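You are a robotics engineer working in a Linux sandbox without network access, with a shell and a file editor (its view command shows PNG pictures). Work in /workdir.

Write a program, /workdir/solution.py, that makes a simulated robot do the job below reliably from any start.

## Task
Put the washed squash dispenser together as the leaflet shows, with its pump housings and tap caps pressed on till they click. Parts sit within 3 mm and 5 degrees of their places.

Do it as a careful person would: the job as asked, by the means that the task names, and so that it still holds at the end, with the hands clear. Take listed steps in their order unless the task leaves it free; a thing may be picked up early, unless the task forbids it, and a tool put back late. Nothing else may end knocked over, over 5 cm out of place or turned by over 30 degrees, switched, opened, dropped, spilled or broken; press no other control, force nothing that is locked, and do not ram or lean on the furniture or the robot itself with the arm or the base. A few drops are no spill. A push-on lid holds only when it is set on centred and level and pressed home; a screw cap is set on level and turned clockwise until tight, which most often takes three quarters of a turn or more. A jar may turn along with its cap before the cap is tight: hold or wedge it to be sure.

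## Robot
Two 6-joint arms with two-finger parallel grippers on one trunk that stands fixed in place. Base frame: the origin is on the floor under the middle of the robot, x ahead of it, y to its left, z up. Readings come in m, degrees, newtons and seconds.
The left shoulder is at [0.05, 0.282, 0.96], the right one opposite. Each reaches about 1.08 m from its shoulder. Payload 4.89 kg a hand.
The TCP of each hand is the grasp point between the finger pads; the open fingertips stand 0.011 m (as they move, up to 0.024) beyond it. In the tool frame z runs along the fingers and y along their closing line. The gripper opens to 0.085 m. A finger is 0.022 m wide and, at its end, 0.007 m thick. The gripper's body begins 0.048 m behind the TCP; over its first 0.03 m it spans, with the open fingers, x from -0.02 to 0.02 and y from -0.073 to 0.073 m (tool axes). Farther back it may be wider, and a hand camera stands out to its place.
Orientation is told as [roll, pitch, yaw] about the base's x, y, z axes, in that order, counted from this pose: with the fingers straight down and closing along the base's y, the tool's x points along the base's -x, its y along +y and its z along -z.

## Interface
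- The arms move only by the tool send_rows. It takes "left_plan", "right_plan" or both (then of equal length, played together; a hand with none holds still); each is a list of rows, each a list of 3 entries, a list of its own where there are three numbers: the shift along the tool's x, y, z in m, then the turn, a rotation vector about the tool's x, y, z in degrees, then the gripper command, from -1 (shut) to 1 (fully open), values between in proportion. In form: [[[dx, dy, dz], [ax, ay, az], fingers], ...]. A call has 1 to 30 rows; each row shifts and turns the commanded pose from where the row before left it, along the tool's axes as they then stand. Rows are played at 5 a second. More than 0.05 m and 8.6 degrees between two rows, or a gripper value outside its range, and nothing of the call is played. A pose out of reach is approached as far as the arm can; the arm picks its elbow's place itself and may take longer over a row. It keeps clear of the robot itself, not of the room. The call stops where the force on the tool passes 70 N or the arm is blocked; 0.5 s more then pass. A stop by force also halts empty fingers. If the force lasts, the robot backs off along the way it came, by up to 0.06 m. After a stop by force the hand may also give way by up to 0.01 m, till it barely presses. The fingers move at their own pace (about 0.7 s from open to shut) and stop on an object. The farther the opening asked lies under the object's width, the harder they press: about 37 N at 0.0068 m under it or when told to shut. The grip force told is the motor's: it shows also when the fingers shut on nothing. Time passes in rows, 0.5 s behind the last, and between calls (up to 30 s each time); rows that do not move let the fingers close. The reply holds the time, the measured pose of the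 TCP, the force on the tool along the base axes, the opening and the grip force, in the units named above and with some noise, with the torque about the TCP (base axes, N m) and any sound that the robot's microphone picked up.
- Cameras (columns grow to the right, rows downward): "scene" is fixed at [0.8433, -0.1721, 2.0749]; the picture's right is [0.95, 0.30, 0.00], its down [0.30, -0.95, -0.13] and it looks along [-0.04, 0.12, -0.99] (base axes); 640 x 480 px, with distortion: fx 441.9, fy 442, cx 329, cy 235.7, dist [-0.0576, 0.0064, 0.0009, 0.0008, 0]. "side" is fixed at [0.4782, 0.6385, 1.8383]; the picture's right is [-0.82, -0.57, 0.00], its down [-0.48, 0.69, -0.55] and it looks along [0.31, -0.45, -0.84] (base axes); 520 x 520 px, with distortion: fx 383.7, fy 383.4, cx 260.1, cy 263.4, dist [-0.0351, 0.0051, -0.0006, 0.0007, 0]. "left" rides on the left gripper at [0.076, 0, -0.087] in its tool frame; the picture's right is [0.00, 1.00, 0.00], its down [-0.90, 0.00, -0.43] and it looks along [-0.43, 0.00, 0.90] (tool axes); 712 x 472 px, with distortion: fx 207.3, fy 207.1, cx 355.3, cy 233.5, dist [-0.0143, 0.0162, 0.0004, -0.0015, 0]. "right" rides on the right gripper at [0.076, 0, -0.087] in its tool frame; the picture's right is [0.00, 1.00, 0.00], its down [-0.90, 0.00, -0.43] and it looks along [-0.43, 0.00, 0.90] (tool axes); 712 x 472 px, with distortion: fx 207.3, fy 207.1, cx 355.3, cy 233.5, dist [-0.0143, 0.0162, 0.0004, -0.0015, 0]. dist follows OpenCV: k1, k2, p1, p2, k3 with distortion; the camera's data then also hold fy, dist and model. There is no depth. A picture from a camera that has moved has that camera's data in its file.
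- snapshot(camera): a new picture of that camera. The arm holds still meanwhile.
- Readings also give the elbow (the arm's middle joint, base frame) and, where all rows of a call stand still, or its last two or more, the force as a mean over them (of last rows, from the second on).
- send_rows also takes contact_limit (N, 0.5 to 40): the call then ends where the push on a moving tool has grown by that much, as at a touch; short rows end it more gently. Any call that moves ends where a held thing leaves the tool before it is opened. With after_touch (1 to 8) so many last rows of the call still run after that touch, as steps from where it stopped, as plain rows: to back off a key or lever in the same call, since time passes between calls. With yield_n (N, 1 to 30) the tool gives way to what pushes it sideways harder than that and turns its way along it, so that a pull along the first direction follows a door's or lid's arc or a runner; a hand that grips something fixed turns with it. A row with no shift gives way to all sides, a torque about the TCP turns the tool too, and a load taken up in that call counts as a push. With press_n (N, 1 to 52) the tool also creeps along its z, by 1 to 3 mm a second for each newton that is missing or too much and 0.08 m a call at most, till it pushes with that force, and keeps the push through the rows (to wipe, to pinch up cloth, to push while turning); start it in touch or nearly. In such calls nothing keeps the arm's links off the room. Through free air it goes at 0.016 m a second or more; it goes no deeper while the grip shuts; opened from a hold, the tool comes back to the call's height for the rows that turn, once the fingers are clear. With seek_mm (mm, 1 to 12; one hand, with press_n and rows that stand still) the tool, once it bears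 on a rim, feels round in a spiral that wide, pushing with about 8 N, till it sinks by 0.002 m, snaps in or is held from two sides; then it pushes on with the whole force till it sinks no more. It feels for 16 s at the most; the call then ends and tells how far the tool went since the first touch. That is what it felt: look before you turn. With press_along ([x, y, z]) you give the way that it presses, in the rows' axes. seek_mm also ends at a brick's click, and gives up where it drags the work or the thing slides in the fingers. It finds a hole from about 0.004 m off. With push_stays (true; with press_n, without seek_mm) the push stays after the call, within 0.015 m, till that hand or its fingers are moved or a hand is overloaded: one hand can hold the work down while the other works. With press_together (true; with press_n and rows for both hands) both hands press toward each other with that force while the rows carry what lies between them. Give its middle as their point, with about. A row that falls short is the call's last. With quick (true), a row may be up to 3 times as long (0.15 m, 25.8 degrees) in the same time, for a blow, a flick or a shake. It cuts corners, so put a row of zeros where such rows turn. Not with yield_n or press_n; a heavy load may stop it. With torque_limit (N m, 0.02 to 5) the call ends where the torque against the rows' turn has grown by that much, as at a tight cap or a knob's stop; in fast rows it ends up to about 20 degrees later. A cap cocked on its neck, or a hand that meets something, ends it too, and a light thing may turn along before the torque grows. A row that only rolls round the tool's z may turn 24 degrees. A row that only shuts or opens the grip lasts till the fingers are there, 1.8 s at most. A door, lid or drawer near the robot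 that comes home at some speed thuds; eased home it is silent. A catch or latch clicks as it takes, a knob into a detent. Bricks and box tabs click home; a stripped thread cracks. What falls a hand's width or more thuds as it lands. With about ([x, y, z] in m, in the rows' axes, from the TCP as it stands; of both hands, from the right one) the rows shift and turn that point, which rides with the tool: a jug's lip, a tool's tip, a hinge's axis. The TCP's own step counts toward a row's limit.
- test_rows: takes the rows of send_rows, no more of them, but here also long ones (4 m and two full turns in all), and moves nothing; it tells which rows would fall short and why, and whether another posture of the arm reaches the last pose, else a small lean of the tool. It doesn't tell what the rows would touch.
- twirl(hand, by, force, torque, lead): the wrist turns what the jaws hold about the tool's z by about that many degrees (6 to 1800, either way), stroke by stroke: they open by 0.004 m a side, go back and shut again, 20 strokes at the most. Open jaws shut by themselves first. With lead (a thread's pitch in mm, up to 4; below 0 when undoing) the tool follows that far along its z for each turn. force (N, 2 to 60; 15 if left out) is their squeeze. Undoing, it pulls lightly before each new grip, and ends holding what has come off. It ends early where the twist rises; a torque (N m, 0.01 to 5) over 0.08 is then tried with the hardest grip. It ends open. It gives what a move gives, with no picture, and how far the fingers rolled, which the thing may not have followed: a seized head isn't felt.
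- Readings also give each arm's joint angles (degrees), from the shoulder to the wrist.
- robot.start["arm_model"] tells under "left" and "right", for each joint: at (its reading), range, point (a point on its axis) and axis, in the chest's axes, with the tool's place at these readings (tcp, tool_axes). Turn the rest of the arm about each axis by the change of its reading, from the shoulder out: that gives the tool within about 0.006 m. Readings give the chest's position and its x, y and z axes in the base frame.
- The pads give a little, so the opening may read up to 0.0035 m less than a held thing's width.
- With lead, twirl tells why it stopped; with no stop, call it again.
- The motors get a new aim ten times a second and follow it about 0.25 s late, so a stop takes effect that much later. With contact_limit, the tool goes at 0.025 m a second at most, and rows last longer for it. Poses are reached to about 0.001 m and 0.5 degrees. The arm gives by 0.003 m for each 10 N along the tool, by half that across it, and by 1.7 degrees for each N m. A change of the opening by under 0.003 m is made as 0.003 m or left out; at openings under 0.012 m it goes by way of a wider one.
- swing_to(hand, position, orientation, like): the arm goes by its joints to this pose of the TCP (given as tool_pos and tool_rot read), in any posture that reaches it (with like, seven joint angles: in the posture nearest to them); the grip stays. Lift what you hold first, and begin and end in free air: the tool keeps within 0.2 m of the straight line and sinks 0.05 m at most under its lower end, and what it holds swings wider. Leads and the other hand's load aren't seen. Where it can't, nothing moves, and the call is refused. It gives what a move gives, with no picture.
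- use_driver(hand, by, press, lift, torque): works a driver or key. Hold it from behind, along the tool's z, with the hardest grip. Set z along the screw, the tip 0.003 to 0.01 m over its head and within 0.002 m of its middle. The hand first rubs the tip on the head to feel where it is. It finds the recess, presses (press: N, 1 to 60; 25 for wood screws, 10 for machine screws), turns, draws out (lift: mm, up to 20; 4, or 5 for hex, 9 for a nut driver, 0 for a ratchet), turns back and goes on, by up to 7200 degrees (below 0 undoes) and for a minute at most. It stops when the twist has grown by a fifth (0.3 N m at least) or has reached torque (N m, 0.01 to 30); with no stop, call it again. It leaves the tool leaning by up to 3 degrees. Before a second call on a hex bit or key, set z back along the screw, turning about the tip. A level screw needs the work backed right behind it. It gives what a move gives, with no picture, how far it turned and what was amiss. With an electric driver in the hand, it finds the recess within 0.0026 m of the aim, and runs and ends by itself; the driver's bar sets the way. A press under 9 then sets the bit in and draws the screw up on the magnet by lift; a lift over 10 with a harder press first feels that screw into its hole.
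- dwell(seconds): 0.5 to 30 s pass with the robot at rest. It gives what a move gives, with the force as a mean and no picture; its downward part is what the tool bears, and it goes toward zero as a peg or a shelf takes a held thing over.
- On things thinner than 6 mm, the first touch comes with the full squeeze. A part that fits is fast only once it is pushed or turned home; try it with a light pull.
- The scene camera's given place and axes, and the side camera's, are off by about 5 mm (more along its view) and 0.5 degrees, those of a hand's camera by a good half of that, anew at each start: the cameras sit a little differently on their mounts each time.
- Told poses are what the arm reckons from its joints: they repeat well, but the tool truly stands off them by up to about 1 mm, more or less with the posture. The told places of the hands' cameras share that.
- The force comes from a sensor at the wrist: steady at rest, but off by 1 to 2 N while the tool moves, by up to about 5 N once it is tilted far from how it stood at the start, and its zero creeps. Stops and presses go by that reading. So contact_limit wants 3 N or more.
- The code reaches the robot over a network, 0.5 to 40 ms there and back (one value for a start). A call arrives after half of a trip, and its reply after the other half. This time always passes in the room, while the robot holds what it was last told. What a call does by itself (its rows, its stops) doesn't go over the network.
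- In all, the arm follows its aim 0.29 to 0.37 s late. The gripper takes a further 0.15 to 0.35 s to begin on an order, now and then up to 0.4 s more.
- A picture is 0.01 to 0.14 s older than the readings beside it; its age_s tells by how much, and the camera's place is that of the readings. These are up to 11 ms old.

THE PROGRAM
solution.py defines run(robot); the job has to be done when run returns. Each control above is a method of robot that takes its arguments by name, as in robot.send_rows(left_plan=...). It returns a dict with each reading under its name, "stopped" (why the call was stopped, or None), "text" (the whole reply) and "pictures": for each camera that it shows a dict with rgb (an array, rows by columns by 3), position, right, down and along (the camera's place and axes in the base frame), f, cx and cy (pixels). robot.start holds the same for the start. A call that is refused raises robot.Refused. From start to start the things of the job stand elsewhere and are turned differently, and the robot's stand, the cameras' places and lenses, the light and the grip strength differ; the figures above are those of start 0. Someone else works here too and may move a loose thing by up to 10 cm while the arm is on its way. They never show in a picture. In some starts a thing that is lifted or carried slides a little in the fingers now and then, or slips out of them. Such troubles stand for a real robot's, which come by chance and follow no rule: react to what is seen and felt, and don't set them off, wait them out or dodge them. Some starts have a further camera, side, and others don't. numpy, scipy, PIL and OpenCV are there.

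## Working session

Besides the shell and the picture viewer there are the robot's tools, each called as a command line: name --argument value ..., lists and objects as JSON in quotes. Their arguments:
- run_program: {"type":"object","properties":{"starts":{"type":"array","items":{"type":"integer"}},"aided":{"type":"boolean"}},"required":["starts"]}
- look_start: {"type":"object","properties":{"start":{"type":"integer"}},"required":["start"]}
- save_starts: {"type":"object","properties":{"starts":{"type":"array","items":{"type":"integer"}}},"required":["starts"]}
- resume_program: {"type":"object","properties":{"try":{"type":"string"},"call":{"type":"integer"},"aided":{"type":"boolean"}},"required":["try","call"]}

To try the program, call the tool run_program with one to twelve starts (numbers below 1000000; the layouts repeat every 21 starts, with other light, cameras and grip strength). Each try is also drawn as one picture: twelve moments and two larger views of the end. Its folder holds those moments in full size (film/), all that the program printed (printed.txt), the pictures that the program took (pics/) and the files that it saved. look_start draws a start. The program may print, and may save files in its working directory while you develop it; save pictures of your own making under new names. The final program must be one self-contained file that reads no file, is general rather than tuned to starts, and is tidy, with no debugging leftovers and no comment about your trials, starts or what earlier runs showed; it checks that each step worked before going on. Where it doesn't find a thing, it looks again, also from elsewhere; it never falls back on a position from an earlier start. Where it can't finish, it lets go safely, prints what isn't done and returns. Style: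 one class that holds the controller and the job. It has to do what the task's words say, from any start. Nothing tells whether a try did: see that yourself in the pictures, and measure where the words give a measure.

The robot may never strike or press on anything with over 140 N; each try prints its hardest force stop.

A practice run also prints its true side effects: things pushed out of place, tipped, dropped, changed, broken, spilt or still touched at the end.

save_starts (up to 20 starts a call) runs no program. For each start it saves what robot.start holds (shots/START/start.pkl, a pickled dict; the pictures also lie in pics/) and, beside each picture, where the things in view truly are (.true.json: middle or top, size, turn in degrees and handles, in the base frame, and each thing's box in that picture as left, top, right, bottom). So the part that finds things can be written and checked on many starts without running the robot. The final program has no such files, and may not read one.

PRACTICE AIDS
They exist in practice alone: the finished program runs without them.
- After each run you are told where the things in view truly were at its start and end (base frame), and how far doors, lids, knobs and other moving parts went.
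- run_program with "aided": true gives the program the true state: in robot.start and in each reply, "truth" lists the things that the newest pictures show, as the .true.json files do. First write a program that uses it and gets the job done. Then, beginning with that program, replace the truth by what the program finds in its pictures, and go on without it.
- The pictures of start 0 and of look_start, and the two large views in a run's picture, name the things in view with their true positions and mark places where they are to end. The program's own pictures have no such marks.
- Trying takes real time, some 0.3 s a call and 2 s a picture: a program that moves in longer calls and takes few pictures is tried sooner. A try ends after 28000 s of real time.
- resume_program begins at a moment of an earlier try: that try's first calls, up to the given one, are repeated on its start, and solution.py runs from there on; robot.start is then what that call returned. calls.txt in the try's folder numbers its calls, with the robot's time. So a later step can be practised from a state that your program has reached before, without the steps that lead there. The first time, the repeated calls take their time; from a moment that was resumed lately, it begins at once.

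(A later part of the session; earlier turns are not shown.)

```bash
cd /workdir && cat src/f_job.py | head -520
```

```text
# ---------------------------------------------------------------- the job

LOOKOUTS = [(0.72, 0.1, 1.2), (0.72, -0.15, 1.2), (0.62, -0.35, 1.2), (0.62, 0.35, 1.2)]
WORK_AREA = Record(pose=frame([-0.06, 0, 0]), half=(0.255, 0.67))
SURVEY = [(-0.3, 0.44), (-0.02, 0.4), (-0.1, 0.1), (-0.3, 0.16), (-0.3, -0.16), (-0.1, -0.1), (-0.02, -0.4), (-0.3, -0.44)]
SURVEY_SHIFTS = [(0, 0), (-0.05, -0.09), (0.04, 0.08)]
LEAST_SCORES = (0.25, 0.2, 0.12)
LEAST_CLOSE_SCORES = (0.4, 0.3, 0.22)
PLAIN_FIND = 0.6
CLOSE_UPS = [(-0.04, 0.05), (-0.1, 0), (-0.04, -0.05)]
SPARE_PLACES = [upright([x, y, 0]) for x in (-0.22, -0.15, -0.08, -0.01, 0.06) for y in np.arange(-0.56, 0.57, 0.07)]
SPARE_TURNS = np.array([upright(yaw=yaw) for yaw in range(0, 360, 30)])
DETOUR = 4.0
CELL = 0.04
TABLE_FRONT = -0.33
TOUCH = 4
TRIES, MISHAPS = 16, 6
# A sample of how far a seat may lie from where it was seen: along x, along y and, at the part's end, by a turn.
LIKELY_ERRORS = np.random.default_rng(0).normal(size=(2000, 3)) * np.resize([0.7, 0.7, 0.7, 1.5], 2000)[:, None] * MM


class Assembler:
    """Controls the two arms, one at a time, and does the job."""

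    def __init__(self, robot):
        self.robot = robot
        self.reply = robot.start
        self.mounts = {hand: camera_mount(robot.start["pictures"][hand]) for hand in SIDE}
        self.hand = "left"
        self.aim = self.tool()
        self.fingers = OPEN
        self.base = None
        self.parts = []
        self.load = None
        self.handled = None
        self.clicked = False
        self.surveys = 0
        self.grasp_tried = frame()
        self.grasps_failed = []
        self.doubted = []
        self.vacated = []

    # ------------------------------------------------------------ readings

    def tool(self, hand=None):
        hand = hand or self.hand
        return frame(self.reply[hand + "_tool_pos"], turn("xyz", self.reply[hand + "_tool_rot"]) @ FINGERS_DOWN)

    def gap(self, hand=None):
        return self.reply[(hand or self.hand) + "_finger_gap"]

    def force(self):
        return np.array(self.reply[self.hand + "_wrist_force"])

    def load_pose(self):
        return self.tool() @ self.load.held

    def tool_for(self, poses):
        """Where the tool is when the load is at these poses."""
        return poses @ inverse(self.load.held)

    def height_over(self, pose):
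        """How far the load, or else the empty hand, is over the pose."""
        return ((self.load_pose() if self.load else self.tool()) - pose)[2, 3]

    def look(self, camera=None):
        """A new view, by default from the working hand, without what the gripper hides."""
        camera = camera or self.hand
        picture = self.robot.snapshot(camera=camera)["pictures"][camera]
        if camera not in SIDE:
            return make_view(picture, frame(picture["position"], np.transpose([picture[key] for key in ("right", "down", "along")])))
        view = make_view(picture, self.tool(camera) @ self.mounts[camera])
        for block in hand_blocks(self.gap(camera)):
            cover(view, apply(self.tool(camera), block), 1)
        return view

    # ------------------------------------------------------------ moving

    def play(self, poses, **options):
        """Send tool poses as rows. False where a touch ended them."""
        while poses:
            rows = []
            for pose in poses[:30]:
                step = inverse(self.aim) @ pose
                rows.append([step[:3, 3].tolist(), spin_of(step[:3, :3]).tolist(), 2 * self.fingers / OPEN - 1])
                self.aim = pose
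            self.reply = self.robot.send_rows(**{self.hand + "_plan": rows}, **options)
            self.clicked |= "snap" in self.reply["text"]
            stop, played = self.reply["stopped"], len(rows)
            if stop:
                self.aim = self.tool()
                played = apart(np.array(poses[:30]), self.aim).argmin()
            if self.load and self.gap() < self.load.grasp.width - min(0.005, self.load.grasp.width / 2):
                lost, pose, self.load = self.load.part, self.load_pose(), None
                lost.pose = lost.pose if lost.seat else pose
                raise RuntimeError(f"the {lost.kind.name} {'slipped out of' if stop else 'is not between'} the fingers")
            if stop and "left the tool" not in stop:
                if "contact_limit" not in options:
                    raise RuntimeError(f"the arm was stopped: {stop}")
                return False
            poses = poses[played:]
        return True

    def move(self, pose, step=0.03, still=0, **options):
        """Go on a straight line."""
        start = self.aim
        shift, twist = pose[:3, 3] - start[:3, 3], spin_of(pose[:3, :3] @ start[:3, :3].T)
        count = int(max(np.linalg.norm(shift) / step, np.linalg.norm(twist) / 8)) + 1
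        line = [frame(start[:3, 3] + shift * part, spin(twist * part) @ start[:3, :3]) for part in np.arange(1, count + 1) / count]
        return self.play(line + [pose] * still, **options)

    def rise(self, height, step=0.015):
        """Go straight up, or as far up as the arm reaches."""
        self.aim = self.tool()
        line = shifted(np.array([self.aim] * 8), np.linspace(0, height, 8)[:, None] * UP)
        spans = np.hypot(*posture_for(self.hand, line)[:, 1:3].T)
        self.move(line[spans <= max(STRETCH - 0.002, spans[0])][-1], step, still=2)

    def lower(self, depth, limit=TOUCH, step=0.002):
        """Go straight down till something is touched. True where nothing was."""
        return self.move(shifted(self.aim, -depth * UP), step, contact_limit=limit)

    def swing(self, pose):
        """Go by the joints on a route that is clear of everything known; by touch at the end where that is tight."""
        path = self.route(posture_for(self.hand, self.tool()), posture_for(self.hand, pose))
        tight = self.clearances(self.hand, path[-1:], self.fingers or self.gap()).min() < 0.004
        poses, self.aim = [*arm_at(self.hand, path)[0], pose, pose], self.tool()
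        self.play(poses[:-5] if tight else poses)
        if tight and not self.play(poses[-5:], contact_limit=12):
            raise RuntimeError("something is in the arm's way")

    def hover(self, pose, tries=4):
        """Come down to the pose from a little above till the hand stands exactly there."""
        for done in range(tries):
            self.play([shifted(pose, 0.005 * UP), pose, pose, pose])
            tool, gain = self.tool(), 1 / (done + 1)
            miss = pose[:3, 3] - tool[:3, 3]
            self.aim = frame(pose[:3, 3] - gain * miss, spin(gain * spin_of(tool[:3, :3] @ pose[:3, :3].T)) @ pose[:3, :3])
            if np.hypot(*miss[:2]) < 0.3 * MM:
                break
        self.aim = frame(tool[:3, 3], self.aim[:3, :3])

    def press(self, free, force, done, way=-UP):
        """Push harder step by step, and only along the way, till it is done or the force is reached.

        free: the force on the hand when it touches nothing."""
        for _ in range(60):
            push = self.force() - free
            if done() or push[2] > force or np.linalg.norm(push) > 62:
                break
            step = (way * (push[2] + 3) + push) * [0.22, 0.22, 0.6]
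            self.move(shifted(self.aim, np.clip(step, -2.5, 2.5) * MM), still=2)
        return done()

    def ease_off(self, lift=0.0):
        """End a push."""
        self.move(frame(self.tool()[:3, 3] + lift * UP, self.aim[:3, :3]), still=1)

    def grip(self, gap):
        self.fingers = min(gap, OPEN)
        self.play([self.aim])

    def park(self):
        self.swing(frame([0.42, 0.3 * SIDE[self.hand], 1.02], FINGERS_DOWN))

    def use(self, hand):
        """Rest the working arm where it is the other's turn."""
        if hand != self.hand:
            self.park()
            self.hand = hand
            self.aim = self.tool()
            self.fingers = min(self.gap(), OPEN)

    # ------------------------------------------------------------ keeping clear

    def clearances(self, hand, postures, gap, target=None):
        """For each posture how far arm, hand and load stay from each solid. The fingers may touch the target."""
        poses, corners = arm_at(hand, postures)
        fingers = finger_balls(gap)
        balls = np.vstack([fingers, body_balls(gap)])
        if self.load:
            balls = np.vstack([balls, np.pad(apply(self.load.held, self.load.part.kind.skin), ((0, 0), (0, 1)))])
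        forearm = np.linspace(corners[:, 0], corners[:, 1], 7, axis=1)
        wrist = np.linspace(corners[:, 1], corners[:, 2], 3, axis=1)
        centres = np.concatenate([apply(poses, balls[:, :3]), forearm, wrist, corners[:, 3:]], 1)
        radii = np.pad(balls[:, 3], (0, 11), constant_values=0.062)
        things = [(np.eye(4), [TRUNK, RESTING_ARM[hand]], 0, 0)]
        if self.base:
            things.append((self.table(), ROOM + BASE.solids, 0, 0))
        things += [(part.pose, part.kind.solids, len(fingers) * (part is target), 0.003 * (not part.seat and part is not target))
                   for part in self.parts if not (self.load and part is self.load.part)]
        room = []
        for pose, solids, first, doubt in things:
            local = apply(inverse(pose), centres[:, first:])
            room += [(distance(solid, local) - radii[first:]).min(1) - doubt for solid in solids]
        return np.stack(room, 1)

    def costs(self, hand, poses, gap, height=0.0, target=None):
        """How awkward each tool pose is when it is reached from that height; endless where it can't be."""
        flat = poses.reshape(-1, 4, 4)
        postures = posture_for(hand, flat)
        cost = strain(postures) + strain(posture_for(hand, shifted(flat, height * UP))) / 2
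        reached = np.isfinite(cost)
        if reached.any():
            room = self.clearances(hand, postures[reached], gap, target)
            cost[reached] += np.where(room.min(1) < MM, np.inf, 2 * (np.clip(1 - room / 0.02, 0, 1) ** 2).sum(1))
        return cost.reshape(poses.shape[:-2])

    def effort(self, hand, poses):
        """A small cost for the way that the arm has to go to these poses."""
        change = np.abs(posture_for(hand, poses) - posture_for(hand, self.tool(hand)))
        return 0.2 * (hand != self.hand) + np.sqrt(change @ [0.001, 0.1, 0.1, 0.001, 0.001, 0.001])

    def leeway(self):
        """The room to keep on the way; a load may slide and tip in the fingers, and the more so the larger it is."""
        return 0.012 + 0.1 * self.load.part.kind.size if self.load else 0.03

    def route(self, start, end):
        """The postures from start to end that arch no higher than it takes to keep clear."""
        gap = max(self.fingers, self.gap())
        at_ends = self.clearances(self.hand, np.array([start, end]), gap).min(0)
        for margin, vias in product((self.leeway(), 0.012, 0.005, 0), routes(start, end)):
            path = through(self.hand, [start, *vias, end], 0.025 if self.load else 0.04)
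            between = np.vstack([path, (path[1:] + path[:-1]) / 2])
            if (self.clearances(self.hand, between, gap) > np.minimum(margin, at_ends - 0.004)).all():
                return path
        raise RuntimeError("there is no clear way for the arm")

    def harm(self, tools):
        """How bad it would be if the load fell from the hand at these poses: the worse, the higher it is
        and the nearer to other things or to the table's edge."""
        points = apply(tools @ self.load.held, self.load.part.kind.skin)
        drop, landing = points[..., 2].min(1) - TABLE, points * [1, 1, 0] + (TABLE + 0.008) * UP
        to_edge = apply(inverse(self.table()), landing)[..., 0].min(1) - TABLE_FRONT
        harm = (1 + (drop / 0.07) ** 2) * (1 + 4 * np.exp(-to_edge / 0.07))
        for other in [self.base, *self.parts]:
            if other is not self.load.part and not other.seat:
                local = apply(inverse(other.pose), landing)
                room = np.min([distance(solid, local).min(1) for solid in other.kind.solids], 0)
                harm += (1 + 35 * other.kind.skin[:, 2].max()) * np.clip(1 - room / (0.02 + drop / 4), 0, 1)
        return harm

    def low_route(self, start, end):
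        """Tool poses that take the load from start to end without tipping it about, low and over the bare table
        as far as that goes; none where there is no such way. The nodes count cells from the start and steps of the turn."""
        def tools(nodes):
            poses, share = shifted(np.array([start] * len(nodes)), CELL * nodes[:, :3] @ axes.T), nodes[:, 3:] / steps
            poses[:, :3, :3] = turn("z", yaw * share) @ start[:3, :3] @ spin(tip * share)
            return poses

        def hindrance(nodes, margin):
            postures = posture_for(self.hand, tools(nodes))
            cost = strain(postures, 0.5)
            reached = np.isfinite(cost)
            room = self.clearances(self.hand, postures[reached], self.load.grasp.width) - np.minimum(0, at_ends - 0.004 - margin)
            cost[reached] += np.where(room.min(1) < margin, np.inf, 3 * np.clip(1 - room / 0.04, 0, 1).max(1) ** 2)
            return cost

        axes, (yaw, tip) = self.table()[:3, :3], swivel(self.hand, start, end)
        angle = abs(yaw) + np.linalg.norm(tip)
        steps = max(1, round(angle / 30))
        goal = (end - start)[:3, 3] @ axes / CELL
        first, last = np.floor(np.minimum(goal, 0) - [0, 3, 0]), np.ceil(np.maximum(goal, [0, 0, 3]) + [1, 3, 1])
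        first[0] = min(first[0], round((TABLE_FRONT + 0.06 - (inverse(self.table()) @ start)[0, 3]) / CELL))
        first[2] = min(0, np.ceil(goal[2]))
        lattice = product(*map(np.arange, first, last + 1), range(steps + 1))
        nodes = np.array([(0, 0, 0, 0), (*goal, steps), *filter(any, lattice)], float)
        at_ends = self.clearances(self.hand, posture_for(self.hand, tools(nodes[:2])), self.load.grasp.width).min(0)
        cost = np.r_[0, 0, hindrance(nodes[2:], self.leeway() + 0.002)]
        nodes = nodes[np.isfinite(cost)]
        cost = cost[np.isfinite(cost)] + self.harm(tools(nodes))
        rolls, per_row = posture_for(self.hand, tools(nodes))[:, 5], np.array([CELL / 0.025] * 3 + [angle / steps / 8])
        pairs = cKDTree(nodes).query_pairs(1.8, output_type="ndarray")
        weights = cost[pairs].sum(1) * (np.linalg.norm(np.diff(nodes[pairs], axis=1)[:, 0] * per_row, axis=1) + 0.01)
        weights[np.ptp(rolls[pairs], axis=1) > 90] = np.inf
        while chain := cheapest_chain(pairs, weights, len(nodes)):
            legs = list(zip(chain, chain[1:]))
            blocked = [leg for leg in legs if np.isinf(hindrance(np.linspace(*nodes[list(leg)], 7)[1:-1], self.leeway() - 0.001)).any()]
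            if not blocked:
                rows = np.r_[0, np.cumsum(np.linalg.norm(np.diff(nodes[chain], axis=0) * per_row, axis=1))]
                along = np.linspace(0, rows[-1], int(rows[-1]) + 2)[1:]
                return list(tools(np.transpose([np.interp(along, rows, column) for column in nodes[chain].T])))
            for leg in blocked:
                weights[(pairs == sorted(leg)).all(1)] = np.inf
        return []

    def vantage(self, pose, back=0.0, aside=0.0):
        """A clear pose near this one to look from: moved back from where the fingers point, aside and, if need be, up."""
        ahead = pose[:3, 2] * [1, 1, 0]
        shift = aside * pose[:3, 1] - back * ahead / (np.linalg.norm(ahead) + 1e-9)
        shifts = [share * shift + height * UP for share in (1, 0.6, 0.3, 0) for height in (0, 0.02, 0.045)]
        poses = shifted(np.array([pose] * len(shifts)), np.array(shifts))
        postures = posture_for(self.hand, poses)
        good = np.isfinite(strain(postures, 0.2)) & (self.clearances(self.hand, postures, max(self.fingers, self.gap())).min(1) > 0.008)
        return poses[good.argmax()] if good.any() else pose

    # ------------------------------------------------------------ finding things

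    def table(self):
        return levelled(self.base)

    def work_area(self):
        return Record(pose=self.table() @ WORK_AREA.pose, half=WORK_AREA.half)

    def find_base(self):
        """Find the base in the scene camera's picture, else from high over the table."""
        for point in (None, *LOOKOUTS):
            view = self.view_from(point, 0) if point else self.look("scene")
            if view and (found := likeliest_base(view)).score > 0.3:
                self.base = Record(kind=BASE, pose=found.pose, seat=None)
                return
        raise RuntimeError("the dispenser's base is not to be seen")

    def view_from(self, point, ahead):
        """A picture of the table from a point or over it, best with the camera on the side ahead (degrees);
        None where no hand gets there."""
        choices = list(product((0, 0.07, 0.14), range(0, 360, 15), (26, 40)))
        poses = np.array([frame(point + height * UP, leaning(heading, lean)) for height, heading, lean in choices])
        liking = np.array([5 * height - np.cos(np.radians(heading - ahead)) for height, heading, _ in choices])
        costs = {hand: self.costs(hand, shifted(poses, -0.03 * UP), OPEN, 0.03) + liking + self.effort(hand, poses) for hand in SIDE}
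        hand = min(SIDE, key=lambda hand: costs[hand].min())
        if np.isinf(costs[hand].min()):
            return None
        self.use(hand)
        self.fingers = OPEN
        self.swing(poses[costs[hand].argmin()])
        return self.look()

    def views_over(self, places, lowest):
        """Pictures from over places in the base's frame."""
        points = [apply(self.base.pose, [*place, lowest]) for place in places]
        return [view for point in points if (view := self.view_from(point, yaw_of(self.base.pose)))]

    def survey(self):
        """Look the table over and note where the base and the loose parts are; again from elsewhere while one is missing.

        The part last handled may rest in any way, and at last any other may have fallen over."""
        def as_before(part):
            return any(other.kind is part.kind and apart(other.pose, part.pose) < 0.006 for other in before)

        lost, views = self.handled, []
        before = [part for part in self.parts if part is not lost]
        sure = [part for part in self.parts if part.seat or part is not lost and not stands(part)]
        for tiles, (least, least_close) in enumerate(zip(LEAST_SCORES, LEAST_CLOSE_SCORES), 1):
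            self.parts = sure.copy()
            shift = SURVEY_SHIFTS[self.surveys % len(SURVEY_SHIFTS)]
            self.surveys += 1
            views += self.views_over(np.add(SURVEY[::SIDE[self.hand]], shift), 0.28)
            self.measure_base(views)
            self.take_stock(views, 0.1 if lost else least, SEARCH_ORDER if least == LEAST_SCORES[-1] else [lost and lost.kind])
            for part in self.parts[len(sure):] if lost else ():
                if part.kind.edges and not as_before(part) and self.examine(part, least_close):
                    sure.append(part)
            if lost and self.missing(lost.kind) and (found := self.seek(lost, views, tiles)).score > least_close:
                sure.append(Record(kind=lost.kind, pose=found.pose, seat=None))
                self.parts.append(sure[-1])
            if not any(self.missing(sort) for sort in SEARCH_ORDER):
                return

    def strays(self, part, views, tiles=0):
        """The likely poses of a part near its last known place, in whatever way it rests there.
        A place counts for less where it has been tried in vain."""
        others = [other for other in self.parts if other is not part]
        views = without([other for other in others if not other.seat or other.kind is part.kind], views)
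        things = [other for other in others if part.kind is LID or BOWL.name not in (other.kind.name, other.kind.parent)]
        finds = [squared(part.kind, views, found) for found in find_stray(part.kind, views, [self.base, *things], part.pose, tiles)[:4]]
        for found in finds:
            tries = sum(np.linalg.norm(apply(found.pose, part.kind.middle) - place) < 0.012 for place in self.doubted)
            found.score *= max(0.45, 0.7**tries)
        return best_of(part.kind, finds)[:3]

    def close_look(self, part, pose):
        """The best find of a loose part near a pose, as seen from three sides; seen anew where it lies off to one side."""
        others, kept = [other for other in [self.base, *self.parts] if other is not part], part.pose
        for _ in range(2):
            part.pose, middle = pose, apply(pose, part.kind.middle)
            height = heights(others, middle[None])[0] + part.kind.skin[:, 2].max() + 0.085
            found = self.strays(part, self.views_over(apply(inverse(self.table()), middle)[:2] + CLOSE_UPS, height))[0]
            if found.score < 0.1 or np.hypot(*(apply(found.pose, part.kind.middle) - middle)[:2]) < 0.025:
                break
            pose = found.pose
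        part.pose = kept
        return found

    def examine(self, part, least=LEAST_CLOSE_SCORES[-1]):
        """Note from close by how a loose part rests. Where it isn't there, it is struck off."""
        found = self.close_look(part, part.pose)
        if found.score > least:
            part.pose = found.pose
        else:
            self.parts = [other for other in self.parts if other is not part]
        return found.score > least

    def seek(self, lost, views, tiles):
        """The best find at the place where a part was lost or, unless that is plain, among what looks like it round there."""
        best = self.close_look(lost, lost.pose)
        for guess in self.strays(lost, views, tiles) if best.score < PLAIN_FIND else ():
            if best.score < PLAIN_FIND:
                best = max(best, self.close_look(lost, guess.pose), key=lambda found: found.score)
        return best

    def missing(self, sort):
        return (LEAFLET_ORDER.count(sort) or 1) - sum(part.kind is sort for part in self.parts)

    def measure_base(self, views):
        guesses = [shifted(self.base.pose, [x, y, 0]) for x, y in ((0, 0), *product((-0.012, 0.012), repeat=2))]
        fits = [fit(self.guide(BASE), views, guess, [20, 20, 0.1, 0.01, 0.01, 4], (14, 9, 6, 4, 2.5, 1.5)) for guess in guesses]
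        change = max(fits, key=lambda found: found.score).pose @ inverse(self.base.pose)
        for part in [self.base, *self.parts]:
            part.pose = change @ part.pose

    def take_stock(self, views, least, upset):
        """Note the loose parts that score at least so much, the plainest first; each hides its place from further searches."""
        views = without([], views)
        for view in views:
            tell_colours(view, self.work_area())
        hide([self.base, Record(kind=LEAFLET, pose=self.base.pose), *self.parts], views)
        for bar in sorted({0.4, 0.25, least}, reverse=True):
            for sort in filter(self.missing, SEARCH_ORDER):
                for found in find(sort, views, self.work_area(), self.missing(sort), any(sort is other for other in upset)):
                    if found.score > bar:
                        self.parts.append(Record(kind=sort, pose=found.pose, seat=None))
                        hide(self.parts[-1:], views)

    # ------------------------------------------------------------ planning

    @contextmanager
    def leaving_out(self, *parts):
        """Reckon for a while as if these parts were gone."""
        everything, self.parts = self.parts, [each for each in self.parts if all(each is not part for part in parts)]
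        try:
            yield
        finally:
            self.parts = everything

    def free_seats(self, sort):
        parents = [part for part in [self.base, *self.parts] if part.kind.name == sort.parent and (part is self.base or part.seat)]
        taken = [part.seat for part in self.parts if part.kind is sort and part.seat]
        return [Record(parent=parent, place=place) for parent, place in product(parents, sort.seats)
                if not any(seat.parent is parent and seat.place is place for seat in taken)]

    def free_spots(self, part, rest=frame()):
        """Poses on the table for setting a part down meanwhile, and whether there is room at each."""
        spots = np.array(SPARE_PLACES + self.vacated)[:, None] @ SPARE_TURNS @ rest
        points = apply(spots, part.kind.skin)
        room = (points[..., 0] > TABLE_FRONT + 0.025) & (np.abs(points[..., 1]) < 0.65)
        for other in [self.base, *self.parts]:
            local = apply(inverse(other.pose) @ self.table(), points)
            for solid in other.kind.solids if other is not part else ():
                room &= distance(solid, local) > 0.02
        return self.table() @ spots, room.all(-1)

    def grasp_costs(self, grasps, poses, height=0.06, target=None, lift=0.0):
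        """Costs and wrist rolls by hand, grasp and pose of the part. lift: how far over the poses it may be let go."""
        tools = shifted(poses, lift * UP) @ np.array([grasp.tool for grasp in grasps])[:, None]
        openings = np.array([grasp.opening for grasp in grasps])
        costs = np.zeros((2, *tools.shape[:2]))
        for (index, hand), opening in product(enumerate(SIDE), set(openings)):
            costs[index, openings == opening] = self.costs(hand, tools[openings == opening], opening, height, target)
        costs += np.array([grasp.cost for grasp in grasps])[:, None]
        rolls = np.array([posture_for(hand, tools)[..., 5] for hand in SIDE])
        return Record(grasps=grasps, poses=poses, tools=tools, costs=costs, rolls=rolls)

    def ways_to_take(self, part):
        shape, pose = stance_at(part.kind, part.pose)
        starts = self.grasp_costs(shape.grasps, pose @ shape.turns, 0.05, part)
        starts.costs += [self.effort(hand, starts.tools) + shape.turn_costs for hand in SIDE]
        for failed in self.grasps_failed:
            starts.costs += (apart(starts.tools, failed) < 0.02) & (angle_between(starts.tools, failed) < 15)
        return starts

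    @staticmethod
    def cheapest(part, starts, ends, extra, seat=None):
        """The cheapest way to take a part from one of its starting poses to one of the ends."""
        roll = np.abs(starts.rolls[..., None] - ends.rolls[:, :, None])
        total = starts.costs[..., None] + (ends.costs + extra)[:, :, None] + 0.003 * roll
        total[roll > (190 if part.kind.heavy else 360)] = np.inf
        if np.isinf(total.min(initial=np.inf)):
            return Record(cost=np.inf)
        hand, grasp, start, end = np.unravel_index(total.argmin(), total.shape)
        return Record(cost=total.min(), part=part, hand=list(SIDE)[hand], grasp=starts.grasps[grasp],
                      start=starts.poses[start], end=ends.poses[end], seat=seat)

    def by_way_of_the_table(self, part, starts, seats):
        """The first leg for a part that has to be stood on the table and gripped anew to get to a seat."""
        spots, free = self.free_spots(part)
        ends = self.grasp_costs(part.kind.grasps, spots[free])
        alike = min(len(part.kind.turns), spots.shape[1])
        last_leg = np.min([seat.costs.min(-1, keepdims=True) for seat in seats], 0)
        for _ in range(2):
            onward = np.full(free.shape, np.inf)
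            onward[free] = (ends.costs + last_leg).min((0, 1)) + DETOUR
            onward = np.tile(onward.reshape(len(spots), alike, -1).min(1), alike)[free]
            last_leg = np.minimum(last_leg, (ends.costs + onward).min(-1, keepdims=True, initial=np.inf))
        onward += 4 * apart(spots[free], part.pose) ** 2
        return self.cheapest(part, starts, ends, onward) if stands(part) else self.stand_up(part, starts, spots[free], onward)

    def stand_up(self, part, starts, spots, onward):
        """The first leg for a stray part: to stand it on one of the spots, or else to take it halfway there."""
        way = self.cheapest(part, starts, self.grasp_costs(starts.grasps, spots, lift=0.0035), onward)
        if way.cost > 4 * DETOUR and part.kind.holds:
            tilt, height = part.kind.halfway
            halfway = tipped(part.kind, tilt)
            laid, free = self.free_spots(part, shifted(halfway.rest, height * MM * UP))
            last_leg = (self.grasp_costs(halfway.grasps, spots, lift=0.0035).costs + onward).min(-1, keepdims=True, initial=np.inf)
            onward = (self.grasp_costs(halfway.grasps, laid[free]).costs + last_leg).min((0, 1)) + 2 * DETOUR
            ways = [way, self.cheapest(part, starts, self.grasp_costs(starts.grasps, laid[free]), onward)]
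            way = min(ways, key=lambda way: way.cost)
        return way

    def make_room(self, part):
        """The plan for taking away the loose neighbour that stands most in the way to a part."""
        def grasps_without(*others):
            with self.leaving_out(*others):
                return np.isfinite(self.ways_to_take(part).costs).sum()

        near = [other for other in self.parts if other is not part and other.kind.grasps and stands(other) and apart(other.pose, part.pose) < 0.25]
        near.sort(key=lambda other: apart(other.pose, part.pose) - grasps_without(other))
```

```bash
cd /workdir && sed -n 520,880p src/f_job.py
```

```text
        near.sort(key=lambda other: apart(other.pose, part.pose) - grasps_without(other))
        for other in near if grasps_without(*near) > grasps_without() else ():
            spots, free = self.free_spots(other)
            ends = self.grasp_costs(other.kind.grasps, spots[free], 0.06, other)
            way = self.cheapest(other, self.ways_to_take(other), ends, 200 * np.clip(0.35 - apart(ends.poses, part.pose), 0, 1))
            if np.isfinite(way.cost):
                return way
        return Record(cost=np.inf)

    def plan(self, sort):
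        """Which part to take next, with which hand and grasp, and where to. One that has fallen comes first."""
        if self.missing(sort):
            raise RuntimeError(f"the {sort.name} is not to be seen")
        seats, loose = self.free_seats(sort), [part for part in self.parts if part.kind is sort and not part.seat]
        fallen = [part for part in loose if not stands(part)]
        loose = [(part, self.ways_to_take(part)) for part in fallen or loose]
        with self.leaving_out(*fallen):
            ends = [self.grasp_costs(sort.grasps, seat.parent.pose @ seat.place @ sort.turns, sort.above, lift=0.004) for seat in seats]
        ways = [self.cheapest(part, start, end, 4 * apart(part.pose, end.poses[0]) ** 2, seat)
                for part, start in loose if stands(part) for seat, end in zip(seats, ends)]
        for part, start in loose if all(way.cost > 3 * DETOUR for way in ways) else ():
            with self.leaving_out(part):
                ways.append(self.by_way_of_the_table(part, start, ends))
        if all(np.isinf(way.cost) for way in ways):
            ways += [self.make_room(part) for part, _ in loose]
        best = min(ways, key=lambda way: way.cost)
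        if np.isinf(best.cost):
            self.handled = loose[0][0]
            raise RuntimeError(f"no hand gets the {sort.name} to its place")
        return best

    # ------------------------------------------------------------ taking a part

    def approach(self, sort):
        """Go over the next part and see that it is where it was. Gives the plan for it."""
        seen = None
        for looks_left in range(4, -1, -1):
            way = self.plan(sort)
            self.handled, self.grasp_tried = way.part, way.start @ way.grasp.tool
            if not looks_left or way.part is seen and (way.hand == self.hand or not stands(seen)):
                return way
            seen = way.part
            if not (self.look_before(way) if stands(seen) else self.examine(seen)):
                raise RuntimeError(f"the {seen.kind.name} isn't where it was")

    def look_before(self, way):
        """Measure a standing part from over the place where it is to be gripped. False where it isn't there."""
        part = way.part
        self.use(way.hand)
        self.fingers = way.grasp.opening
        self.swing(self.vantage(shifted(self.grasp_tried, 0.055 * UP), back=0.035))
        found = fit_resting(part.kind, [self.look()], part.pose, 3, reaches=(8, 5, 3, 2, 1.5))
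        there = found.score >= 0.55 and apart(found.pose, part.pose) <= 0.01
        part.pose = found.pose if there else part.pose
        return there

    def take(self, way):
        """Grip the part and carry it to over where it is to go."""
        tool, sort, standing = way.start @ way.grasp.tool, way.part.kind, stands(way.part)
        self.use(way.hand)
        if self.fingers != way.grasp.opening:
            self.grip(way.grasp.opening)
        self.swing(shifted(tool, 0.04 * UP))
        self.aim = self.tool()
        if not self.move(tool, 0.005, contact_limit=TOUCH + 1) and apart(self.tool(), tool) > 0.003:
            raise RuntimeError(f"something is in the way to the {sort.name}")
        held = inverse(self.tool()) @ way.start
        held[1, 3] -= (held @ way.grasp.pivot)[1, 3]
        self.load = Record(part=way.part, grasp=way.grasp, held=held, origin=way.start)
        route = self.low_route(shifted(self.tool(), 0.05 * UP), self.tool_for(shifted(way.end, sort.above * UP)))
        self.grip(0)
        if abs(self.gap() - way.grasp.width) > (0.0025 if standing else 0.004):
            self.load = None
            raise RuntimeError(f"the fingers missed the {sort.name}")
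        if standing:
            self.vacated.append(inverse(self.table()) @ upright([*way.start[:2, 3], TABLE], yaw_of(way.start)))
        self.rise(0.05)
        self.measure_load(self.look())
        self.play(route)

    def measure_load(self, view, margin=0.08):
        """Note how the part sits between the fingers. One with a plain outline is also sought where it may have slid
        and tipped to; a find there has to be better by the margin."""
        def fitted(spread, ahead=0, down=0, tip=0):
            change = pivot @ frame([ahead * MM, 0, 0], turn("y", tip)) @ inverse(pivot)
            return fit(sort.held_edges, [view], shifted(before, -down * MM * UP) @ change, spread, pivot=pivot)

        sort, pivot, before = self.load.part.kind, self.load.grasp.pivot, self.load_pose()
        found = fitted([2, 2 if sort is SEAL else 0.15, 0.5, 0.5, 1, 1 if sort.period else 0.01])
        if sort.plain:
            slid = max((fitted([2, 0.15, 2, 0.5, 2, 1], *change) for change in product((0, -4.5, 4.5), (0, 4, 8), (0, -5, 5))),
                       key=lambda each: each.score - 4 * apart(each.pose @ pivot, before @ pivot) - 0.004 * angle_between(each.pose, before))
            found = slid if slid.score > found.score + margin else found
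        if found.score > 0.7:
            self.load.held = inverse(self.tool()) @ found.pose

    def let_go(self):
        """Ease off, open the fingers a little and draw the hand up."""
        grasp, self.load = self.load.grasp, None
        self.ease_off()
        self.grip(grasp.width + 0.009)
        self.rise(0.055)

    def set_down(self, pose):
        part = self.load.part
        self.swing(self.tool_for(shifted(pose, 0.03 * UP)))
        self.aim = self.tool()
        self.lower(0.04 if tilt_of(pose) < 1 else 0.03, step=0.003)
        if self.height_over(pose) > 0.009:
            raise RuntimeError(f"the {part.kind.name} can't be set down there")
        part.pose = pose
        self.let_go()

    def put_aside(self):
        """Set the load down where there is room, or else where it came from."""
        spots, free = self.free_spots(self.load.part)
        poses = np.concatenate([[self.load.origin], spots[free]])
        tools = self.tool_for(shifted(poses, 0.004 * UP))
        costs = self.costs(self.hand, tools, self.load.grasp.opening, 0.05) + self.effort(self.hand, tools)
        costs[0] = 3 * DETOUR
        self.play(self.low_route(self.tool(), shifted(tools[costs.argmin()], 0.04 * UP)))
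        self.set_down(poses[costs.argmin()])

    # ------------------------------------------------------------ fitting a part

    def guide(self, sort):
        """The edges that show where a part of this sort belongs."""
        housings = [round(part.seat.place[1, 3] / MM) for part in self.parts if part.kind is HOUSING and part.seat]
        return sort.guide or (lambda eye: base_edges(eye, housings))

    def line_up(self, seat, place):
        """Carry the part over its seat and measure both there. Gives the part's pose when it is seated."""
        sort, views = self.load.part.kind, []
        seat.parent.pose = levelled(seat.parent)
        for aside in (sort.aside, -sort.aside):
            self.swing(self.vantage(self.tool_for(shifted(seat.parent.pose @ place, sort.above * UP)), 0.045, aside))
            views.append(self.look())
            self.measure_load(views[-1])
            if sort is not BOWL:
                hide([Record(kind=sort, pose=self.load_pose())], views[-1:])
        turn_spread = 1 if sort.guide in (None, capped_bowl_edges) else 0.01
        found = fit(self.guide(sort), views, seat.parent.pose, [2, 2, 0.7, 0.01, 0.01, turn_spread], (6, 4, 2.5, 1.5))
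        if found.score > 0.3:
            seat.parent.pose = found.pose
        self.swing(self.tool_for(shifted(seat.parent.pose @ place, sort.above * UP)))
        return seat.parent.pose @ place

    def feel_in(self, goal, hops, doubt):
        """Lower the part; where it lands on the rim, lift it and try where the opening is likeliest.
        doubt: how many times the likely errors to reckon with.
        Gives the force on the free hand once the part has gone in, else None."""
        def goes_in(shifts):
            return np.exp(-0.5 * (np.linalg.norm(shifts[..., None, :] - errors, axis=-1) / sort.play) ** 4)

        sort = self.load.part.kind
        errors = doubt * LIKELY_ERRORS * [1, 1, sort.period == 180]
        belief, shift, height = np.ones(len(errors)), np.zeros(3), sort.rim + 0.009
        self.aim = self.tool()
        if not self.move(self.tool_for(shifted(goal, (height + 0.005) * UP)), 0.005, contact_limit=TOUCH):
            return None
        for hop in range(hops):
            self.hover(self.tool_for(goal @ upright([*shift[:2], height], np.degrees(shift[2] / sort.size))), 2 if hop else 4)
            free = self.force()
            self.lower(height + 0.003)
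            entered = self.press(free, sort.probe, lambda: self.clicked or self.height_over(goal) < max(sort.rim / 2, sort.rim - 0.0027))
            if entered and (not sort.plain or self.press_home(goal, free)):
                return free
            landed = inverse(goal) @ self.load_pose()
            if landed[2, 3] > sort.rim + 0.002:
                self.load.held = inverse(self.tool()) @ shifted(self.load_pose(), (sort.rim - landed[2, 3]) * UP)
            belief *= (1 - 0.7 * goes_in(shift)) * (1 - 0.7 * goes_in(np.r_[landed[:2, 3], shift[2]]))
            shift, height = errors[(goes_in(errors[:500]) @ belief).argmax()], sort.rim + 0.003
            self.ease_off(max(0.004, height - landed[2, 3]))
            if sort.plain:
                self.measure_load(self.look(), 0.25)
        return None

    def press_home(self, goal, free):
        """Push the held part down till it is there or has clicked. True where it is home."""
        sort, back = self.load.part.kind, self.base.pose[:3, 0]
        depth = -4.5 * MM if sort.clicks else 1.2 * MM
        self.press(free, sort.force, lambda: self.height_over(goal) < depth or sort.clicks and self.clicked, sort.slant * back - UP)
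        return self.clicked if sort.clicks else self.height_over(goal) < (6.5 if sort.rim > 0.012 and not sort.plain else 2.5) * MM

    @staticmethod
    def assign(way, goal):
        """From now on the way's part counts as being on its seat, though not as home."""
        part = way.part
        part.pose, part.seat = shifted(goal, -part.kind.sink * UP), way.seat
        part.seen_from, part.felt_home, part.tight = shifted(goal, 0.055 * UP) @ way.grasp.tool, False, False

    def fit_in(self, way):
        """Put the load on its seat. From when it hangs over the seat, that is where it is looked for if it slips."""
        part, seat, sort = way.part, way.seat, way.part.kind
        place = upright(seat.place[:3, 3], yaw_of(inverse(seat.parent.pose) @ way.end))
        self.clicked = False
        for hops, doubt in ((5, 1), (8, 1), (12, 2)):
            goal = self.line_up(seat, place)
            self.assign(way, goal)
            free = self.feel_in(goal, hops, doubt)
            if free is not None:
                part.felt_home = self.press_home(goal, free) and not sort.sink
                if part.felt_home or sort.shoulders:
                    part.tight = not part.felt_home or not sort.clicks and (self.force() - free)[2] > 8
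                    return self.let_go()
            self.ease_off()
            self.rise(sort.above - self.height_over(goal))
            part.seat = None
        raise RuntimeError(f"the {sort.name} doesn't go in")

    def push_down(self, part):
        """With a fingertip on either side of its middle, push a part that fits tightly down to its seat."""
        sort = part.kind
        gap, top = np.array(sort.shoulders) * MM
        choices = list(product(range(0, 360, 10), LEANS))
        poses = np.array([pinch(apply(part.pose, top * UP), heading, lean, gap) for heading, lean in choices])
        costs = self.costs(self.hand, poses, gap + 0.009, 0.05, part) + self.effort(self.hand, poses)
        if np.isinf(costs.min()):
            raise RuntimeError(f"the fingers don't get to the {sort.name}")
        goal = poses[(costs + [LEANS[lean] for _, lean in choices]).argmin()]
        ahead = goal[:3, 2] * [1, 1, 0] / np.hypot(*goal[:2, 2])
        self.fingers = gap
        self.swing(shifted(goal, 0.045 * UP))
        for shift in (0.004, 0.009, -0.003):
            self.fingers = gap
            self.hover(shifted(goal, 0.031 * UP + shift * ahead), 2)
            free = self.force()
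            self.lower(0.036, 6)
            self.press(free, 46, lambda: self.clicked if sort.clicks else
                       self.height_over(goal) < 0.5 * MM and (self.force() - free)[2] > 28)
            part.felt_home = self.clicked if sort.clicks else self.height_over(goal) < 1.5 * MM
            self.ease_off()
            self.grip(gap + 0.004)
            self.rise(0.034 - self.height_over(goal))
            if part.felt_home:
                break

    def look_at_seat(self, part):
        """Look at a part on its seat from two sides: how plainly it shows, and whether it is too high or beside the seat."""
        sort, views = part.kind, []
        for aside in (0.035, -0.035):
            self.swing(self.vantage(part.seen_from, 0.035, aside))
            views.append(self.look())
        spread = [2, 2, 3, 1.5, 1.5, 1 if sort.period else 0.01]
        shifts = [(0, 0, z) for z in (0, 7, 14)] + [(x, 0, 2) for x in (-6.5, 6.5) if sort.plain]
        finds = [fit(sort.seated_edges, views, part.pose @ frame(np.multiply(shift, MM)), spread) for shift in shifts]
        for found in finds:
            x, y, z = (found.pose - part.pose)[:3, 3] / MM
            found.amiss = z > 2.6 or np.hypot(x, y) > 3.8 if sort.plain else z > 4.5
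        return max(finds, key=lambda found: found.score - 0.12 * found.amiss)

    def settle(self, part):
        """See that a part on its seat is home, and push it there where it isn't. False where it has to be fitted anew."""
        for push in (part.tight, True):
            if push and part.kind.shoulders:
                self.push_down(part)
            seen = self.look_at_seat(part)
            if seen.score > 0.3 and not seen.amiss and (part.felt_home or not part.kind.clicks):
                return True
        if part.kind.plain and seen.score > 0.7:
            part.pose, part.felt_home = seen.pose, False
        seat, part.seat = part.seat, None
        self.survey()
        rest = [other for other in self.parts if other.kind is not part.kind or np.linalg.norm(middle_of(other) - middle_of(part)) > 0.004]
        if part.felt_home and (self.missing(part.kind) or len(rest) < len(self.parts)):
            print(f"the {part.kind.name} was felt to go home and lies nowhere else")
            part.seat, self.parts = seat, [*rest, part]
        return part.seat is not None

    # ------------------------------------------------------------ the whole job

    def recover(self):
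        """After a mishap: get the hand empty and clear."""
        self.ease_off()
        if self.load:
            self.load.part.seat = None
            self.rise(0.03)
            self.put_aside()
        else:
            self.grip(max(self.fingers, self.gap() + 0.01))
            self.rise(0.08)

    def catch(self, way):
        """Where a part that can be pushed down has fallen on to the seat that it was going to, leave it there."""
        for part in self.parts if way.seat and way.part.kind.shoulders else ():
            centred = np.hypot(*(middle_of(part) - way.end[:3, 3])[:2]) < 0.005
            if part.kind is way.part.kind and not part.seat and centred and tilt_of(stance_at(part.kind, part.pose)[1]) < 25:
                way.part, self.clicked = part, False
                self.assign(way, way.end)
                part.tight = True

    def install(self, sort):
        """Bring one part of this sort to its seat, over again after each mishap."""
        in_order, way, mishaps = not self.missing(sort), None, 0
        for _ in range(TRIES):
            try:
                if not in_order:
                    self.recover()
                    self.survey()
                    in_order = True
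                    if way:
                        self.catch(way)
                if not (way and way.part.seat):
                    way = self.approach(sort)
                    self.take(way)
                    if not way.seat:
                        self.set_down(way.end)
                        in_order = self.examine(way.part)
                        continue
                    self.fit_in(way)
                self.use(way.hand)
                if self.settle(way.part):
                    return
            except RuntimeError as mishap:
                mishaps += 1
                if mishaps > MISHAPS:
                    raise
                print(f"trying again: {mishap}")
                self.grasps_failed.append(self.grasp_tried)
                if self.handled and not self.load and not stands(self.handled):
                    self.doubted.append(middle_of(self.handled))
                in_order = False
        raise RuntimeError(f"the {sort.name} couldn't be fitted")

    def left_to_do(self):
        return LEAFLET_ORDER[sum(part.seat is not None for part in self.parts):]

    def assemble(self):
        for sort in self.left_to_do():
            self.install(sort)

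    def run(self):
        try:
            self.use("right")
            self.park()
            self.find_base()
            self.survey()
            self.assemble()
        except (RuntimeError, self.robot.Refused) as trouble:
            print(f"stopped: {trouble}; not done: {', '.join(sort.name for sort in self.left_to_do())}")
            with suppress(RuntimeError, self.robot.Refused):
                self.recover()
        with suppress(RuntimeError, self.robot.Refused):
            if self.load:
                self.lower(0.3, step=0.005)
                self.let_go()
            self.park()


def run(robot):
    Assembler(robot).run()
```

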